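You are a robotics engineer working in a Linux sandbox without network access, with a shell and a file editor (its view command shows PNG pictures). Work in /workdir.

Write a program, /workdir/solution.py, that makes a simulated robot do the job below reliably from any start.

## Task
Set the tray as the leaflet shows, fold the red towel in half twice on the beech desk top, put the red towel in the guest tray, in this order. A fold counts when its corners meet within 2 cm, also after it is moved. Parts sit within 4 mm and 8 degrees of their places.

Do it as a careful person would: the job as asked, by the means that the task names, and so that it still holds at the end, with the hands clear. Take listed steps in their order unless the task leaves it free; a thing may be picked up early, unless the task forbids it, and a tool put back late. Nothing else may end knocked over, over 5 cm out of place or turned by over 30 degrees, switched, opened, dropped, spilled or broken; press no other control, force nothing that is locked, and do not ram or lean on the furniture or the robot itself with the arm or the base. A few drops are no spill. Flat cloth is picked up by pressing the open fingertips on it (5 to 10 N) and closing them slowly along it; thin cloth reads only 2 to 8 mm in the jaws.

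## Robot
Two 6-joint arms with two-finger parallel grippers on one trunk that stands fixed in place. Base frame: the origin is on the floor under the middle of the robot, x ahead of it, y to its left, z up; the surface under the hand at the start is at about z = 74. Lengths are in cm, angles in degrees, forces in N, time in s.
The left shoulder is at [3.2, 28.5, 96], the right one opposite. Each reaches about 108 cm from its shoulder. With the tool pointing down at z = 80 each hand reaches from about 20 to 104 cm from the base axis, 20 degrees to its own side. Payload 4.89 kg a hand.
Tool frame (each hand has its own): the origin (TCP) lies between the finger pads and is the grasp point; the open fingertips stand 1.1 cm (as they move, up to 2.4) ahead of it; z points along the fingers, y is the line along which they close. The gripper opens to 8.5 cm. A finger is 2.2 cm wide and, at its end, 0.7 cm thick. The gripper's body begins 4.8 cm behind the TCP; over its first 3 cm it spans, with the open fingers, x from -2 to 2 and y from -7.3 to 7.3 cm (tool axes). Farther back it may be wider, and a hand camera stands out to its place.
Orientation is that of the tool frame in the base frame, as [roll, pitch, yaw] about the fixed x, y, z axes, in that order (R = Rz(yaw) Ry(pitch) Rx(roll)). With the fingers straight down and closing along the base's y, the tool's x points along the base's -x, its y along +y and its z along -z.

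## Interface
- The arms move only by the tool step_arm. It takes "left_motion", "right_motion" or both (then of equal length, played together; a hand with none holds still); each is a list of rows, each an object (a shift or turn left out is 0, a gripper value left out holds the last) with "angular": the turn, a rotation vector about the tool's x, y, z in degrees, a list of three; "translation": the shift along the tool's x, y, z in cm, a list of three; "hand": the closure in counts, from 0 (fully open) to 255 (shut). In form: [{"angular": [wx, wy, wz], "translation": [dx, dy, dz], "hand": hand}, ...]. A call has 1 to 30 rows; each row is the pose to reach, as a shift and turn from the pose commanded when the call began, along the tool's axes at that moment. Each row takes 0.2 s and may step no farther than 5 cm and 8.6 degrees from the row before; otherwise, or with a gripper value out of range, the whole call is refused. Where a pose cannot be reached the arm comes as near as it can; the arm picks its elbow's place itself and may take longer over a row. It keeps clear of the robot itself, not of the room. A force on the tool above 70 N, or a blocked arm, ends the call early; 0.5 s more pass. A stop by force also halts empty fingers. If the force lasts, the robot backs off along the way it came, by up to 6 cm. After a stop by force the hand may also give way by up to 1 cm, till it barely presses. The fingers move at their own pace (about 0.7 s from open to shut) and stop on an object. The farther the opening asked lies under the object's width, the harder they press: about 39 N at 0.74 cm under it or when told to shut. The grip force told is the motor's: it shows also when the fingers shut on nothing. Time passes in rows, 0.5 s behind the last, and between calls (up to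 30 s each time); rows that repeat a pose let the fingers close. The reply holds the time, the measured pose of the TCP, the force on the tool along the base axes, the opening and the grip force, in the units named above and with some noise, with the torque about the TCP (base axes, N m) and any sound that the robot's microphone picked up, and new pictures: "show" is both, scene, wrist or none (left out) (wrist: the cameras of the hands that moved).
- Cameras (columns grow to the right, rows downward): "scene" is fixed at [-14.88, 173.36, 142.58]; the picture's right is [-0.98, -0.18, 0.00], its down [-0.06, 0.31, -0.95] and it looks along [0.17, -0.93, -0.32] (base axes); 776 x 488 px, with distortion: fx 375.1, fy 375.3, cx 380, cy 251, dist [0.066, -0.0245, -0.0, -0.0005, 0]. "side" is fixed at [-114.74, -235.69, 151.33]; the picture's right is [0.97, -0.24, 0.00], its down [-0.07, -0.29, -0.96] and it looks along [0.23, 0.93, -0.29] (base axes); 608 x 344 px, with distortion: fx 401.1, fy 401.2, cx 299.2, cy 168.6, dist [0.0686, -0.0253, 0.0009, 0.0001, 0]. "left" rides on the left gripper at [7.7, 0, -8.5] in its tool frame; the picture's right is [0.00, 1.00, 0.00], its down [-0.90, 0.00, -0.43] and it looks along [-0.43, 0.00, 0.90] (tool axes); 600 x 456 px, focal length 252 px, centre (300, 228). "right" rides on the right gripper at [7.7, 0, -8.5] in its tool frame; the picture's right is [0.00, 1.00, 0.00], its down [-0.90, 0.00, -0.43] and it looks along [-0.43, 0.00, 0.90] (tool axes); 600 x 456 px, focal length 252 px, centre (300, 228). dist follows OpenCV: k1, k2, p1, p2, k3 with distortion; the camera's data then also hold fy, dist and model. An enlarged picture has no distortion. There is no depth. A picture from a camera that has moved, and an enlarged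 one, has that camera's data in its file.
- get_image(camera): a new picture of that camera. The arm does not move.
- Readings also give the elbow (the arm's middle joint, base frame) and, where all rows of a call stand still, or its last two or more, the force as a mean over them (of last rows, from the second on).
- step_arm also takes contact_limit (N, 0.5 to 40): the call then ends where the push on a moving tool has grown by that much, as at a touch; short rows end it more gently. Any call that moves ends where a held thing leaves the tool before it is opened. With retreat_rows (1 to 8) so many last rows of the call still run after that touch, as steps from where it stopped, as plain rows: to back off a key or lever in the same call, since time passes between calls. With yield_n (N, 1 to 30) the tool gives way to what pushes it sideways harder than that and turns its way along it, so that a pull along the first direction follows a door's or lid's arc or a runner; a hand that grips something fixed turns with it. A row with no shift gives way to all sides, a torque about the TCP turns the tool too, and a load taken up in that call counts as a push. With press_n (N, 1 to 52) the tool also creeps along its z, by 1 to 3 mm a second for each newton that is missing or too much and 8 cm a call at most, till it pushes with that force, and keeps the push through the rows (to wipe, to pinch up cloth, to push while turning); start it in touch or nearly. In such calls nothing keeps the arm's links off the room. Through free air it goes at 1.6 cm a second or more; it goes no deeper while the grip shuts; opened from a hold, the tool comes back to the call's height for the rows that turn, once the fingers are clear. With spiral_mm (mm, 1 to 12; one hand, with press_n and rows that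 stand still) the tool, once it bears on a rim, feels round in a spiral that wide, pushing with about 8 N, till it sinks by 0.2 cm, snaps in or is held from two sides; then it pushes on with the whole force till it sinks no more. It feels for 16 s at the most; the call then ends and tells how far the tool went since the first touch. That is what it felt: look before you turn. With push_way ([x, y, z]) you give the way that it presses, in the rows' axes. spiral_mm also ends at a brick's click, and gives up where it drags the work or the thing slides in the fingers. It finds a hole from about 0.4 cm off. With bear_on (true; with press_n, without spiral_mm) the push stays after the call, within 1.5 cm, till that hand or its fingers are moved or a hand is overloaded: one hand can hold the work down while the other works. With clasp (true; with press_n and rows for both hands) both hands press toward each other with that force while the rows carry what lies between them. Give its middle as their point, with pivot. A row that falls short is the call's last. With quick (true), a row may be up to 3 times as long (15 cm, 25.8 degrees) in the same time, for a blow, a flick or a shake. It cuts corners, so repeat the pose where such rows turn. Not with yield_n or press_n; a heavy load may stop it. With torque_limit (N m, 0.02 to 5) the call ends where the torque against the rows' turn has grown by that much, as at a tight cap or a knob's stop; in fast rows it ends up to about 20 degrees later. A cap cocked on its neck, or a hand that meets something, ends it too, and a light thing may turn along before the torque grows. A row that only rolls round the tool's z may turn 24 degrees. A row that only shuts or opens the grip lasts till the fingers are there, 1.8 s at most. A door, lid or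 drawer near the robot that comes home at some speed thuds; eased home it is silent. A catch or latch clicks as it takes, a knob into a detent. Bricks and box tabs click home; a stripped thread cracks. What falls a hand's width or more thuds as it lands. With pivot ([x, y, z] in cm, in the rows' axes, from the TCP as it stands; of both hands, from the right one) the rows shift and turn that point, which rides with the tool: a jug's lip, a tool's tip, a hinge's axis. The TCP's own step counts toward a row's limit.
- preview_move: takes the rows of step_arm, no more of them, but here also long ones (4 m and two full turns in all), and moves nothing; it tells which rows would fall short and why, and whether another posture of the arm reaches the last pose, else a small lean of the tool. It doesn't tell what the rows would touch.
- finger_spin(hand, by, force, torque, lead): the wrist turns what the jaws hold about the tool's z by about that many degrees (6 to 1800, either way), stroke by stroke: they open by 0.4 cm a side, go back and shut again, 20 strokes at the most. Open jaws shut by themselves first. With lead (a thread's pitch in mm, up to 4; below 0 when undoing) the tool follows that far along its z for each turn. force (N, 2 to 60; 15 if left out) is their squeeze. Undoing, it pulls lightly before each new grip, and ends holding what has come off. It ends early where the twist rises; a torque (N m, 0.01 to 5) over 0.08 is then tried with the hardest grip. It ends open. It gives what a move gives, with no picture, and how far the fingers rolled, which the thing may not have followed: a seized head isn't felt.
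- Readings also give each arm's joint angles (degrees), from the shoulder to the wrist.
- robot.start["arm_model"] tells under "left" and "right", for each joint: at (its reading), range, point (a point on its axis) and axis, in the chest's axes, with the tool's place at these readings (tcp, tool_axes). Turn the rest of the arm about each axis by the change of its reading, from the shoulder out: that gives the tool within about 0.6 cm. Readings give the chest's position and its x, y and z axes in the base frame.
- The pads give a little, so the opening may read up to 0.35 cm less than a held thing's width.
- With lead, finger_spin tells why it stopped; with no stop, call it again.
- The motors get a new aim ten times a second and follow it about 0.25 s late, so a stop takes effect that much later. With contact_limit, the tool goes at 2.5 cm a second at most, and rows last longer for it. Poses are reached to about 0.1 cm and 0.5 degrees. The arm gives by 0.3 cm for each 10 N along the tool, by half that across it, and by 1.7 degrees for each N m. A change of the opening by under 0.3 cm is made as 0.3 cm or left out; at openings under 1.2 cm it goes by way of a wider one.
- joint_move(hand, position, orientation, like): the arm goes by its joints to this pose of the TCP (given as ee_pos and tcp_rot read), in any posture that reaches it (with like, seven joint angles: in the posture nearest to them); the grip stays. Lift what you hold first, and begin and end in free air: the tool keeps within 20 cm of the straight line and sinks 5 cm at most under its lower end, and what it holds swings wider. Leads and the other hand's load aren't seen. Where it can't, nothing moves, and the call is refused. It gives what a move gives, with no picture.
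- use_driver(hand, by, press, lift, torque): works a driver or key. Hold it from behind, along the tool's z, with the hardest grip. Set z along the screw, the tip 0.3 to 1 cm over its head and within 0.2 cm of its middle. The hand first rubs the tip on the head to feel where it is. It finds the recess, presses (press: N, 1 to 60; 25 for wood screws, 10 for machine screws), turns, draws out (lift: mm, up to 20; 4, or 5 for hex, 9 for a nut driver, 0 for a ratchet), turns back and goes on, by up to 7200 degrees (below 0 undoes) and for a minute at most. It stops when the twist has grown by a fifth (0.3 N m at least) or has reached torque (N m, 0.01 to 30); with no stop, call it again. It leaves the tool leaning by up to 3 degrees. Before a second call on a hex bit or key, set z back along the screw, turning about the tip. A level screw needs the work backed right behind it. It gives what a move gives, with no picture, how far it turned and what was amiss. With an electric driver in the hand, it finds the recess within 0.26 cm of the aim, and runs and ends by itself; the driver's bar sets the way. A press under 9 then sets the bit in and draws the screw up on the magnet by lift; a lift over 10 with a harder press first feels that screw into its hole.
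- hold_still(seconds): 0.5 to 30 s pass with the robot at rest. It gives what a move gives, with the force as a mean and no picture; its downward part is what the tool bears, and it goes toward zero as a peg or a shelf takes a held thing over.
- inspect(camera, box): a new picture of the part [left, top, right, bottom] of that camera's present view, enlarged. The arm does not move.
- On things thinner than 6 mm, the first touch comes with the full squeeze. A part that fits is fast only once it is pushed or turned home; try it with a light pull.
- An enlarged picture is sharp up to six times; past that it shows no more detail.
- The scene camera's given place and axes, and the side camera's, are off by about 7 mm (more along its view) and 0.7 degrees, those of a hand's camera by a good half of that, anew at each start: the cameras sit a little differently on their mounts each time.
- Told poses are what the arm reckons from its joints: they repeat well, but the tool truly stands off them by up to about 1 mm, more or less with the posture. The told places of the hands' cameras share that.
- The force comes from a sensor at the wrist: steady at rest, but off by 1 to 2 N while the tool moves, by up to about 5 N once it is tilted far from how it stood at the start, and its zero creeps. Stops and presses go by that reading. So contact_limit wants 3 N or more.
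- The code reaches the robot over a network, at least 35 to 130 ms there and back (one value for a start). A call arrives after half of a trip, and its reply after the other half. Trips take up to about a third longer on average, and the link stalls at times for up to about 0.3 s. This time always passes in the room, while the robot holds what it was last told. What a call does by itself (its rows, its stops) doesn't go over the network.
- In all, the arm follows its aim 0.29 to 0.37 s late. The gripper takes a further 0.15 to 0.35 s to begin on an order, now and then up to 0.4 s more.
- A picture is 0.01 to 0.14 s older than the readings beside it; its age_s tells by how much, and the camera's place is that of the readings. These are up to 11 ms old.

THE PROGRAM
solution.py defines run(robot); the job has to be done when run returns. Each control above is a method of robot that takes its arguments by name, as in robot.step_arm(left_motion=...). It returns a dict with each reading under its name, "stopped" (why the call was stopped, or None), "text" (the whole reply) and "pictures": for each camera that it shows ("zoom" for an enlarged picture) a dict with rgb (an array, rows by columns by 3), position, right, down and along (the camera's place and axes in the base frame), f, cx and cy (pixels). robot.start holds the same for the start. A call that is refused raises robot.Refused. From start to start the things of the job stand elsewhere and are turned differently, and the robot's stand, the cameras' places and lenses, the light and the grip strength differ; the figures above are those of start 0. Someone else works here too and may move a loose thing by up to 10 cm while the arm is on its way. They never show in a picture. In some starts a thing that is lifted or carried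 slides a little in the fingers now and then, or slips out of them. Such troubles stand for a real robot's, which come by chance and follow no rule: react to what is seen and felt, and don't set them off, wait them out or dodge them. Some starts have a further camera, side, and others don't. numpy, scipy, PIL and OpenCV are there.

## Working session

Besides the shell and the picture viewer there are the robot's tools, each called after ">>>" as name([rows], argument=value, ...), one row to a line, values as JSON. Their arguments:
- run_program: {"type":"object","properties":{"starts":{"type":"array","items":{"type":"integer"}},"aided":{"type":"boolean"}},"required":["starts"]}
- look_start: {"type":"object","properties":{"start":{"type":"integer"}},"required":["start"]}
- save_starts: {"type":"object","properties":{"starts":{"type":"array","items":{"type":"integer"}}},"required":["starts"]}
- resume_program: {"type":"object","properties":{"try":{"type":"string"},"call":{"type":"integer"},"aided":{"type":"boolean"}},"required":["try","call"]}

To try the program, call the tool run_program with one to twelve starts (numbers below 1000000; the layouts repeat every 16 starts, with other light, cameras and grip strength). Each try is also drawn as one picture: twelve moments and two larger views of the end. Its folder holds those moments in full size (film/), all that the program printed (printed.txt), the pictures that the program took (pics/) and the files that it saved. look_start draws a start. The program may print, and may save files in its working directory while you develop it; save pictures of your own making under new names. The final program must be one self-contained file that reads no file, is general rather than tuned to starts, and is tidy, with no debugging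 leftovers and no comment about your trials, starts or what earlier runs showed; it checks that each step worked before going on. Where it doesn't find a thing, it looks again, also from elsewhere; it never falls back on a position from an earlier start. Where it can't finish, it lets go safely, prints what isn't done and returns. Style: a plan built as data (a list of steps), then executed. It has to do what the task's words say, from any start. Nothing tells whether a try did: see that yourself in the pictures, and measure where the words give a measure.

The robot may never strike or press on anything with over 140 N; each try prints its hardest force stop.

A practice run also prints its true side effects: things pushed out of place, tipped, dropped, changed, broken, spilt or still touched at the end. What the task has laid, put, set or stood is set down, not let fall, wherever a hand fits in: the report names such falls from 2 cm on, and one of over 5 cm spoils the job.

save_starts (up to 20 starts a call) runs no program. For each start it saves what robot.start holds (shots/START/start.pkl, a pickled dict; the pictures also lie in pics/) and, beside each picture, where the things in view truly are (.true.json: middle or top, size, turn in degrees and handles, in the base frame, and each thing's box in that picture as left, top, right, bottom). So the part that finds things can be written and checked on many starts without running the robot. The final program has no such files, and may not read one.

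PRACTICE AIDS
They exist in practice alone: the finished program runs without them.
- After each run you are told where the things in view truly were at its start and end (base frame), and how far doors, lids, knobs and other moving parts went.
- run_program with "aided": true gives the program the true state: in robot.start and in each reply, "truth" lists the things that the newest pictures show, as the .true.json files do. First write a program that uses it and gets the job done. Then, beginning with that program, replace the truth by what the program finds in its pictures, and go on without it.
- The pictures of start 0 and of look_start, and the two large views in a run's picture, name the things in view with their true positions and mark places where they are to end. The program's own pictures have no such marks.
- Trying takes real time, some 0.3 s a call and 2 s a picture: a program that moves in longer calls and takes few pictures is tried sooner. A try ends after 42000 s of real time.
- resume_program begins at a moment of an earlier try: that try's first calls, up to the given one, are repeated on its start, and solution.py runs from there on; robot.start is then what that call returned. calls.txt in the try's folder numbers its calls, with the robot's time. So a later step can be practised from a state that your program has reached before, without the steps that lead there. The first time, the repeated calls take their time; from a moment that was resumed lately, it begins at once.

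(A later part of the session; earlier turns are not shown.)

```bash
cd /workdir && for d in runs/00[678]_* runs/013_* runs/015_* runs/03[2356]_*; do [ -f $d/log.txt ] || continue; python - $d <<'E'
import sys,re
d=sys.argv[1]; L=open(d+'/log.txt').read().split('\n'); step='?'; out=[]
for i,l in enumerate(L):
    if 'STEP' in l: step=l.split('STEP')[1].strip()[:22]
    if 'held thing' in l and l[0]=='#':
        m=re.search(r't=(\S+) \| (\w\d+ \[[^]]*\]).* (o[\d.]+)',l); out.append('%s t=%s %s %s'%(step,*m.groups()))
if out: print(d[5:],'; '.join(out[:3]))
else: print(d[5:],end=' ')
E
done
```

```text
006_start0 006_start14 006_start15 006_start2 006_start5 006_start6 007_start17 007_start19 007_start20 007_start23 007_start24 007_start26 008_start16 008_start18 008_start21 008_start22 008_start27 008_start29 ? t=126.8 r8 [89.6, -20.18, 81.17] o3.64
013_start33 013_start37 013_start38 013_start42 013_start46 013_start47 015_start48 ? t=57.4 r3 [91.09, -10.85, 83.37] o5.00
015_start49 spread t=275.2 l6 [77.32, 10.67, 76.41] o4.16
015_start50 ? t=59.1 r7 [90.86, -28.64, 83.07] o5.02
015_start51 015_start54 ? t=60.5 r9 [95.07, -36.05, 83.47] o5.02
015_start63 032_start48 spread the towel out t=214.1 l5 [64.9, 28.63, 76.26] o4.24; smooth its corners t=281.4 l4 [60.77, 25.85, 83.31] o7.16; smooth its corners t=462.1 l4 [59.03, 27.19, 82.67] o6.99
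032_start49 smooth its corners t=278.1 r7 [73.83, -9.33, 89.5] o6.95; smooth its corners t=425.0 l4 [58.11, 22.79, 82.71] o7.00; smooth its corners t=510.1 l4 [59.03, 28.58, 82.68] o7.04
032_start50 smooth its corners t=424.6 l4 [59.27, 26.4, 82.75] o6.99; smooth its corners t=512.1 l4 [59.53, 25.09, 82.86] o7.18; smooth its corners t=740.1 l4 [59.21, 26.13, 83.35] o6.99
032_start51 smooth its corners t=253.7 l4 [59.78, 25.96, 82.81] o7.03; smooth its corners t=292.2 l4 [59.36, 27.3, 82.75] o7.03; smooth its corners t=331.9 l4 [58.27, 27.04, 82.74] o7.03
032_start54 set the clay lid in th t=99.7 r4 [68.66, -18.13, 86.39] o1.03; smooth its corners t=277.6 r7 [78.74, -8.75, 89.31] o6.99
032_start63 smooth its corners t=309.5 l4 [64.15, 27.1, 82.26] o6.96; smooth its corners t=421.9 l4 [63.62, 26.38, 82.77] o7.05; smooth its corners t=462.6 l4 [63.98, 25.77, 82.86] o7.23
033_start52 set the sugar pot in t t=120.0 r3 [78.32, -13.16, 81.36] o3.46; spread the towel out t=224.4 l5 [78.29, 10.42, 76.54] o3.19
033_start53 033_start55 033_start56 033_start57 033_start58 035_start52 set the clay cup in th t=63.6 r11 [89.94, -17.82, 83.22] o4.90
035_start53 035_start55 035_start56 035_start57 fold it in half again t=579.2 l7 [71.04, 17.2, 76.7] o1.26
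035_start58 036_start52 spread the towel out t=203.4 l5 [81.8, 11.28, 76.57] o3.08
036_start54 set the tea strainer i t=74.9 r3 [89.04, -4.98, 84.98] o5.02
036_start58 036_start59 036_start60 set the tea strainer i t=77.4 r12 [90.35, -22.34, 87.23] o4.96
036_start61 
```

```bash
cd /workdir && wc -l src/* && cat build.py
```

```text
   27 src/a_head.py
  191 src/b_motion.py
  265 src/c_vision.py
  133 src/d_bench.py
  249 src/e_tray.py
  150 src/f_cloth.py
  557 src/g_towel.py
   72 src/h_plan.py
 1644 total
"""usage: build.py [experiment file]: joins src/*.py (plus dev/debug.py and the experiment) into solution.py"""
import sys,glob
code=''.join(open(f).read() for f in sorted(glob.glob('/workdir/src/*.py')))
open('/workdir/dev/lib.py','w').write(code)
if len(sys.argv)>1:
    code+='\n\n'+open('/workdir/dev/debug.py').read()+'\n\n'+open('/workdir/dev/common.py').read()+'\n\n'+open(sys.argv[1]).read()
compile(code,'solution.py','exec')
open('/workdir/solution.py','w').write(code)
```

```bash
cd /workdir && ls src && cat src/a* src/b*
```

```text
a_head.py
b_motion.py
c_vision.py
d_bench.py
e_tray.py
f_cloth.py
g_towel.py
h_plan.py
"""Set the guest tea tray, fold the red towel twice and lay it in the tray.

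Lengths are in cm and angles in degrees, in the robot's base frame.  A hand's pose is the
6-vector (x, y, z, yaw, lean x, lean y): at yaw 0 the hand camera looks along +x and the jaws
close along y; the lean is the way the fingers point off the vertical, its length the angle.
"""
import itertools
from dataclasses import dataclass
from functools import cached_property, partial
from typing import Callable, Optional

import cv2
import numpy as np
from scipy import ndimage, optimize
from scipy.spatial.transform import Rotation

HANDS = ("left", "right")
SIDE = {"left": 1.0, "right": -1.0}
UP = np.array([0.0, 0.0, 1.0])
TOOL_DOWN = np.diag([-1.0, 1.0, -1.0])
DESK_GUESS = 74.0
OPEN = 8.5
FINGER_WIDTH = 2.2


class Trouble(Exception):
    """A step did not work out."""


# ---------------------------------------------------------------- geometry

def unit(vector):
    return np.asarray(vector, float) / max(np.linalg.norm(vector), 1e-9)


def heading(angle):
    return np.array([np.cos(np.radians(angle)), np.sin(np.radians(angle))])


def bearing(vector):
    return float(np.degrees(np.arctan2(vector[1], vector[0])))


def wrap(angle, period=360.0):
    return (angle + period / 2) % period - period / 2


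def across(vector):
    return np.array([-vector[1], vector[0]])


def gap(a, b):
    return float(np.linalg.norm(np.asarray(a)[:2] - np.asarray(b)[:2]))


def turned(xy, about, angle):
    offset = xy - about
    return about + offset[0] * heading(angle) + offset[1] * heading(angle + 90.0)


def pose_at(xy, z, yaw=0.0, lean=(0.0, 0.0)):
    return np.array([xy[0], xy[1], z, yaw, lean[0], lean[1]], float)


def shifted(pose, xy=(0.0, 0.0), z=0.0):
    return pose + np.array([xy[0], xy[1], z, 0.0, 0.0, 0.0])


def swing(lean):
    return Rotation.from_rotvec([lean[1], -lean[0], 0.0], degrees=True).as_matrix()


def axes_of(pose):
    return swing(pose[4:]) @ Rotation.from_euler("z", pose[3], degrees=True).as_matrix() @ TOOL_DOWN


def pose_of(point, axes, near_yaw):
    lean = unit(axes[:2, 2]) * np.degrees(np.arccos(np.clip(-axes[2, 2], -1.0, 1.0)))
    yaw = bearing((swing(lean).T @ axes @ TOOL_DOWN)[:, 0])
    return pose_at(point, point[2], near_yaw + wrap(yaw - near_yaw), lean)


def tip_length(opening):
    """How far the fingertips stand ahead of the TCP at this opening."""
    return float(np.interp(opening, [0.0, 2.0, 4.5, 5.8, 7.0, 8.5], [2.45, 2.42, 2.2, 1.98, 1.68, 1.1]))


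def tip_pose(xy, z, opening, yaw=0.0, lean=(0.0, 0.0)):
    """The pose that puts the point between the fingertips at this place."""
    pose = pose_at(xy, z, yaw, lean)
    pose[:3] -= tip_length(opening) * axes_of(pose)[:, 2]
    return pose


# ---------------------------------------------------------------- the arms

class Arms:
    """Moves the hands along paths of poses and keeps the newest readings."""

    STILL = {"translation": [0.0, 0.0, 0.0], "angular": [0.0, 0.0, 0.0]}
    GIVE = 0.055  # how far the told pose lies under the measured one for each newton of push

    def __init__(self, robot):
        self.robot = robot
        self.reply = robot.start
        self.halt = None
        self.aim = dict.fromkeys(HANDS, np.zeros(6))
        self.aim = {hand: self.measured(hand) for hand in HANDS}
        self.links = {hand: self._links(hand) for hand in HANDS}

    def _links(self, hand):
        model = self.robot.start["arm_model"][hand]
        point, axis = np.array(model["point"]), np.array(model["axis"])
        tcp, along = np.array(model["tcp"]), np.array(model["tool_axes"])[2]
        hinge = unit(axis[1])
        wrist = (tcp - point[5]) @ along
        centre = tcp - wrist * along

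        def span(a, b):
            return np.linalg.norm(np.cross(a - b, hinge))

        return {"shoulder": point[0] + self.robot.start["chest position"], "wrist": wrist,
                "aside": (centre - point[0]) @ hinge, "offset": span(centre, point[4]),
                "length": span(point[3], point[1]) + span(point[4], point[3])}

    def spare_reach(self, hand, pose):
        """How much longer the arm could stretch at this pose."""
        link, along = self.links[hand], axes_of(pose)[:, 2]
        centre = pose[:3] - link["wrist"] * along - link["shoulder"]
        turn = bearing(centre) - np.degrees(np.arcsin(link["aside"] / np.linalg.norm(centre[:2])))
        hinge = np.append(across(heading(turn)), 0.0)
        elbow_end = centre - link["offset"] * unit(np.cross(along, hinge))
        return link["length"] - np.linalg.norm(np.cross(elbow_end, hinge))

    def reaching(self, hand, xy, z, yaw, opening=0.0, lean=(0.0, 0.0)):
        """The pose with the fingertips' lowest edge at this place, leaning outward no more than the reach asks for.

        Where it can, it leans so that both fingertips stay level.
        """
        outward = unit(np.asarray(xy)[:2] - self.links[hand]["shoulder"][:2])
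        if opening and abs(outward @ heading(yaw)) > 0.6:
            outward = heading(yaw) * np.sign(outward @ heading(yaw))
        for angle in np.arange(0.0, 50.0, 2.0):
            pose = tip_pose(xy, z, opening, yaw, np.asarray(lean) + angle * outward)
            if self.spare_reach(hand, pose) > 2.0:
                break
        return shifted(pose, z=FINGER_WIDTH / 2 * abs(axes_of(pose)[2, 0]))

    def measured(self, hand):
        axes = Rotation.from_euler("xyz", self.reply[hand + "_tcp_rot"], degrees=True).as_matrix()
        return pose_of(self.reply[hand + "_ee_pos"], axes, self.aim[hand][3])

    def pose(self, hand):
        """The pose that the hand was last told to hold."""
        return self.aim[hand].copy()

    def force(self, hand):
        return np.array(self.reply[hand + "_force"], float)

    def opening(self, hand):
        return float(self.reply[hand + "_opening"])

    def _step(self, rows, **options):
        self.reply = self.robot.step_arm(**{hand + "_motion": r for hand, r in rows.items()}, **options)
        errors = {hand: self.measured(hand) - self.aim[hand] for hand in rows}
        short = "press_n" not in options and any(np.linalg.norm(error[:3]) > 1.0 for error in errors.values())
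        self.halt = self.reply["stopped"] or ("it fell short" if short else None)
        for hand, error in errors.items():
            self.aim[hand] = self.aim[hand] + (1.0 if self.halt or "press_n" in options else 0.25) * error
            if "press_n" in options:
                self.aim[hand][2] -= self.GIVE * max(self.force(hand)[2], 0.0)
        return bool(self.halt)

    @staticmethod
    def _counts(opening):
        return int(np.clip(round(255 * (1 - opening / OPEN)), 0, 255))

    def move(self, paths, step=4.5, opening=None, **options):
        """Play equally long lists of poses together.  Returns True if the move was stopped."""
        paths = {hand: np.vstack([self.pose(hand), path]) for hand, path in paths.items()}
        legs = np.array([np.diff(path, axis=0) for path in paths.values()])
        shift = np.linalg.norm(legs[..., :3], axis=2) / step
        turn = np.hypot(legs[..., 3], np.linalg.norm(legs[..., 4:], axis=2)) / 7.5
        clock = np.append(0.0, np.cumsum(np.maximum(shift, turn).max(axis=0) + 1e-6))
        ticks = np.linspace(0.0, clock[-1], int(np.ceil(clock[-1])) + 1)[1:]
        if "contact_limit" not in options:
            ticks = np.append(ticks[:-1], clock[-1] - np.array([0.25 * ticks[0], 0.0]))
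        for part in np.array_split(ticks, int(np.ceil(len(ticks) / 30))):
            rows = {}
            for hand, path in paths.items():
                poses = np.array([np.interp(part, clock, column) for column in path.T]).T
                rows[hand] = [self._row(self.aim[hand], pose, opening) for pose in poses]
                self.aim[hand] = poses[-1]
            if self._step(rows, **options):
                return True
        return False

    def _row(self, start, pose, opening):
        axes = axes_of(start)
        turn = Rotation.from_matrix(axes.T @ axes_of(pose)).as_rotvec(degrees=True)
        row = {"translation": (axes.T @ (pose - start)[:3]).tolist(), "angular": turn.tolist()}
        return row if opening is None else dict(row, hand=self._counts(opening))

    def grip(self, hands, *openings, **options):
        """Take the jaws through these openings with the hands at rest."""
        rows = [dict(self.STILL, hand=self._counts(opening)) for opening in openings]
        return self._step({hand: rows for hand in hands}, **options)

    def grip_moving(self, ends, start, end, **options):
        """Change the opening slowly while the hands go to these poses."""
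        rows, shares = {}, np.linspace(0.0, 1.0, int(abs(start - end) / 0.45) + 2)[1:]
        for hand, last in ends.items():
            first, self.aim[hand] = self.aim[hand], last
            rows[hand] = [self._row(first, first + share * (last - first), start + share * (end - start)) for share in shares]
        return self._step(rows, **options)

    def rest(self, hands, rows=2, **options):
        return self._step({hand: [self.STILL] * rows for hand in hands}, **options)
```

```bash
cd /workdir && cat src/c*
```

```text
# ---------------------------------------------------------------- pictures

CELL = 0.25
WORK_X = np.arange(50.0, 112.0, CELL)
WORK_Y = np.arange(-66.0, 66.0, CELL)


def plane(xs, ys, z):
    """A level grid of points: its rows run along x, its columns along y."""
    x, y = np.meshgrid(xs, ys, indexing="ij")
    return np.stack([x, y, np.full_like(x, z)], axis=-1)


def sample(image, pixels):
    pixels = np.asarray(pixels, np.float32)
    return cv2.remap(image, pixels[..., 0], pixels[..., 1], cv2.INTER_LINEAR, borderMode=cv2.BORDER_REPLICATE)


def ramp(value, low, high):
    return np.clip((value - low) / (high - low), 0.0, 1.0)


class Camera:
    """What is known of a hand camera: its error on the mount, and the desk's tint as it sees it."""

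    def __init__(self):
        self.mount = np.zeros(6)
        self.tint = None


class View:
    """One picture of a hand camera."""

    def __init__(self, picture, camera, opening):
        self.camera, self.opening = camera, opening
        self.told_eye = np.array(picture["position"], float)
        told = np.array([picture["right"], picture["down"], picture["along"]], float).T
        self.told_axes = Rotation.from_matrix(told).as_matrix()
        self.focal = float(picture["f"])
        self.centre = np.array([picture["cx"], picture["cy"]], float) - 0.5
        self.tone = np.log(cv2.GaussianBlur(picture["rgb"].astype(np.float32), (0, 0), 0.8) + 6.0)
        self.size = np.array(self.tone.shape[1::-1])

    @property
    def eye(self):
        return self.told_eye + self.told_axes @ self.camera.mount[:3]

    @property
    def axes(self):
        return self.told_axes @ Rotation.from_rotvec(self.camera.mount[3:], degrees=True).as_matrix()

    def project(self, points):
        local = (points - self.eye) @ self.axes
        return self.centre + self.focal * local[..., :2] / np.maximum(local[..., 2:], 0.1)

    def sees(self, points):
        """Whether these points lie in the picture and clear of the hand's own fingers."""
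        pixels, slit = self.project(points), self.opening / 2
        aside, down = np.moveaxis((pixels - self.centre) / self.focal, -1, 0)
        depth = np.minimum((points - self.eye) @ self.axes[:, 2], 15.0)
        between = (np.abs(aside) * depth < slit - 0.15) & (down < 0.62)
        beside = (np.abs(aside) > 0.15 * slit + 0.1) & (down < 0.3)
        inside = np.all((pixels > 1) & (pixels < self.size - 2), axis=-1) & (depth > 1.0)
        return inside & ((down < 0.1) | between | beside)

    def chroma(self):
        return np.stack([self.tone[..., 0] - self.tone[..., 1], self.tone[..., 2] - self.tone[..., 1]], axis=-1)

    def learn_tint(self, desk):
        grid = plane(np.arange(62.0, 92.0), np.arange(-25.0, 45.0), desk)
        self.camera.tint = np.median(sample(self.chroma(), self.project(grid))[self.sees(grid)], axis=0)

    def colour(self, name):
        """How much each pixel looks like a material, from 0 to 1, whatever the shadows."""
        red, blue = np.moveaxis(self.chroma() - self.camera.tint, -1, 0)
        if name == "clay":
            return ramp(red, 0.08, 0.22)
        if name == "grey":
            return ramp(blue - red, 0.15, 0.42)
        if name == "gold":
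            return ramp(-blue, -0.2, 0.4)
        if name == "wood":
            return (1 - ramp(np.abs(blue - red), 0.15, 0.25)) * (1 - ramp(red + 0.65 * blue, 0.08, 0.16))
        pale = ramp(blue + 0.25 * red, 0.06, 0.16)
        return pale if name == "pale" else pale * ramp(red + 0.65 * blue, 0.05, 0.15)


# ---------------------------------------------------------------- round things

@dataclass(frozen=True)
class Round:
    """A turned shape.  Heights count from its foot."""

    name: str
    colour: str
    face: tuple          # inner radius, outer radius and height of its face as seen from above
    edges: tuple         # radius and height of each sharp circle
    height: float
    profile: tuple = ()  # radius and height of the circles that make its silhouette
    width: float = 0.0   # where the jaws take it
    tips: float = 0.0    # height of the fingertips there


CUP = Round("clay cup", "clay", (0.0, 2.9, 7.2), ((2.89, 7.2), (2.5, 7.14)), 7.2,
            ((2.0, 0.0), (2.8, 1.95), (2.89, 7.2)), 5.8, 4.0)
STRAINER = Round("tea strainer", "grey", (0.0, 2.9, 4.9), ((2.93, 4.8), (2.18, 4.7)), 4.9,
                 ((2.0, 0.05), (2.93, 4.8)), 5.8, 4.15)
LID = Round("clay lid", "clay", (0.0, 2.9, 1.1), ((2.89, 1.13), (1.0, 2.84)), 3.0, ((2.87, 0.83), (2.89, 1.13)), 2.0, 1.45)
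POT = Round("sugar pot", "grey", (0.0, 2.2, 3.8), ((1.93, 4.25),), 5.6,
            ((1.63, 0.0), (2.18, 1.35), (2.22, 3.0), (1.93, 4.25), (0.4, 5.57)), 4.4, 1.9)
BIG_RING = Round("large ring", "gold", (2.17, 2.97, 0.75), ((2.97, 0.77), (2.17, 0.5)), 0.8)
SMALL_RING = Round("small ring", "gold", (1.75, 2.48, 0.75), ((2.48, 0.77), (1.75, 0.5)), 0.8)
PARTS = (CUP, STRAINER, LID, POT)
RINGS = (BIG_RING, SMALL_RING)
TRAY_FLOOR = 0.5
LEVEL = np.eye(5)[:2]


def spot(shape, views, foot, near=None, within=3.0, taken=()):
    """Where the shape's face stands out best from its surroundings, and how well (0 to 1)."""
    xs, ys = WORK_X, WORK_Y
    if near is not None:
        xs, ys = (c + np.arange(-within - 4.5, within + 4.6, CELL) for c in near[:2])
    inner, outer, height = shape.face
    radius = np.hypot(*np.mgrid[-17:18, -17:18]) * CELL
    face = (radius >= inner) & (radius <= outer - 0.1)
    around = (radius < inner - 0.3) | (radius > outer + 0.3) & (radius < outer + 1.1)
    grid = plane(xs, ys, foot + height)
    total, weight = np.zeros(grid.shape[:2]), np.zeros(grid.shape[:2])
    for view in views:
        seen = view.sees(grid).astype(np.float32)
        value = sample(view.colour(shape.colour), view.project(grid)) * seen
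        kernels = [(k / k.sum()).astype(np.float32) for k in (face, around)]
        shares = [cv2.filter2D(seen, -1, k, borderType=cv2.BORDER_CONSTANT) for k in kernels]
        means = [cv2.filter2D(value, -1, k) / np.maximum(s, 0.05) for k, s in zip(kernels, shares)]
        trust = ramp(shares[0], 0.5, 0.9) * ramp(shares[1], 0.2, 0.6)
        total += trust * (means[0] - means[1])
        weight += trust
    score = total / np.maximum(weight, max(1.0, 0.6 * len(views)))
    if near is not None:
        score[np.linalg.norm(grid[..., :2] - near[:2], axis=-1) > within] = -1.0
    for other in taken:
        score[np.linalg.norm(grid[..., :2] - other[:2], axis=-1) < 4.4] = -1.0
    best = np.unravel_index(np.argmax(score), score.shape)
    return np.append(grid[best][:2], foot), float(score[best])


def spot_all(shapes, views, foot, taken=()):
    """Find look-alike shapes together, each at a place of its own: {shape: (foot, score)}."""
    def in_order(order):
        found = {}
        for shape in order:
            found[shape] = spot(shape, views, foot, taken=[*taken, *(place for place, _ in found.values())])
        return found

    return max(map(in_order, itertools.permutations(shapes)), key=lambda f: sum(score for _, score in f.values()))


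def posed(points, state):
    """Points of a shape in the base frame.  Its state is its foot and its tilt, five numbers."""
    return state[:3] + points @ swing(state[3:]).T


def circles(radii_and_heights, count):
    angle = np.linspace(0.0, 2 * np.pi, count, endpoint=False)
    radial = np.stack([np.cos(angle), np.sin(angle), 0 * angle], axis=-1)
    return np.vstack([radius * radial + height * UP for radius, height in radii_and_heights])


def outline(shape, view, state):
    """Points of the shape that show as edges, with their pixels and the edges' normals there."""
    points = circles(shape.edges, 48)
    if shape.profile:
        skin = circles(shape.profile, 180)
        outermost = np.argmax(view.project(posed(skin, state)) @ circles([(1.0, 0.0)], 64)[:, :2].T, axis=0)
        points = np.vstack([points, skin[outermost]])
    pixels = view.project(posed(points, state))
    along = view.project(posed(points + 0.02 * np.cross(UP, points), state)) - pixels
    normals = np.stack([along[:, 1], -along[:, 0]], axis=-1)
    return points, pixels, normals / np.linalg.norm(normals, axis=1, keepdims=True)


def snap(shape, view, state, changes):
    """Among these changes of the state, the one that lays the outline best on the picture's edges."""
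    points, _, normals = outline(shape, view, state)
    placed = posed(points, state)
    seen = view.sees(placed)
    if seen.sum() < 8:
        return changes[0] * 0.0
    placed, normals = placed[seen], normals[seen]
    turns = np.radians(changes[:, [4, 3, 3]] * [1.0, -1.0, 0.0])
    pixels = view.project(placed + changes[:, None, :3] + np.cross(turns[:, None], placed - state[:3]))
    contrast = np.linalg.norm(sample(view.tone, pixels + normals) - sample(view.tone, pixels - normals), axis=-1)
    cost = 0.02 * np.linalg.norm(changes[:, :3], axis=1) + 0.002 * np.linalg.norm(changes[:, 3:], axis=1)
    return changes[np.argmax(np.sqrt(np.minimum(contrast, 0.6)).mean(axis=1) - cost)]


def trace(shape, view, state):
    """The picture's edges next to the outline (points on the shape, pixels, normals), and its size."""
    points, pixels, normals = outline(shape, view, state)
    reach = np.clip(0.16 * view.focal / np.linalg.norm(state[:3] + shape.height * UP - view.eye), 1.8, 4.0)
    steps = np.linspace(-reach, reach, 17)
    line = pixels[:, None] + steps[None, :, None] * normals[:, None]
    half = 0.7 * normals[:, None]
    contrast = np.linalg.norm(sample(view.tone, line + half) - sample(view.tone, line - half), axis=-1)
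    peak = contrast.argmax(axis=1)
    keep = view.sees(posed(points, state)) & (peak > 0) & (peak < len(steps) - 1) & (contrast.max(axis=1) > 0.04)
    return (points[keep], line[np.arange(len(peak)), peak][keep], normals[keep]), len(points)


def misfit(view, traced, state):
    points, pixels, normals = traced
    return np.sum((view.project(posed(points, state)) - pixels) * normals, axis=1)


def upright(foot):
    return np.append(foot, [0.0, 0.0])


def measure(shape, view, state, reach=0.8, ways=LEVEL):
    """Fit the shape to one picture: its new state, and the share of its outline that agrees.

    It is sought along the given ways of changing the state, and then fitted along these and level.
    """
    ticks = np.linspace(-reach, reach, 2 * int(round(reach / (0.05 * len(ways)))) + 1)
    start, free = state, np.vstack([LEVEL, ways[np.any(ways[:, 2:], axis=1)]])
    state = state + snap(shape, view, state, np.array(list(itertools.product(ticks, repeat=len(ways)))) @ ways)
    for _ in range(3):
        traced, count = trace(shape, view, state)
        if len(traced[0]) < 12:
            return start, 0.0

        def errors(values):
            changed = state + values @ free
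            return np.append(misfit(view, traced, changed), (changed - start)[2:] * [2.0, 0.2, 0.2])

        state = state + optimize.least_squares(errors, np.zeros(len(free)), loss="cauchy", f_scale=0.5).x @ free
    return state, np.sum(np.abs(misfit(view, traced, state)) < 0.9) / count


def calibrate(views, places):
    """Adjust the cameras' mounts and the places of the shapes till all views agree."""
    cameras = list(dict.fromkeys(view.camera for view in views))
    shapes = list(places)
    for reach in (1.2, 0.3):
        sightings = []
        for view, shape in itertools.product(views, shapes):
            state, share = measure(shape, view, upright(places[shape]), reach)
            if share > 0.4:
                sightings.append((view, shape, trace(shape, view, state)[0]))
        start = np.array([places[shape][:2] for shape in shapes])

        def errors(values):
            mounts, shifts = values[:6 * len(cameras)].reshape(-1, 6), values[6 * len(cameras):].reshape(-1, 2)
            for camera, mount in zip(cameras, mounts):
                camera.mount = mount.copy()
            for shape, xy in zip(shapes, start + shifts):
                places[shape] = np.append(xy, places[shape][2])
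            fits = [misfit(view, traced, upright(places[shape])) for view, shape, traced in sightings]
            return np.concatenate(fits + [(mounts * [3.0, 3.0, 1.2, 3.0, 3.0, 3.0]).ravel(), 0.1 * shifts.ravel()])

        values = np.concatenate([camera.mount for camera in cameras] + [0.0 * start.ravel()])
        errors(optimize.least_squares(errors, values, loss="soft_l1", f_scale=0.7).x)
```

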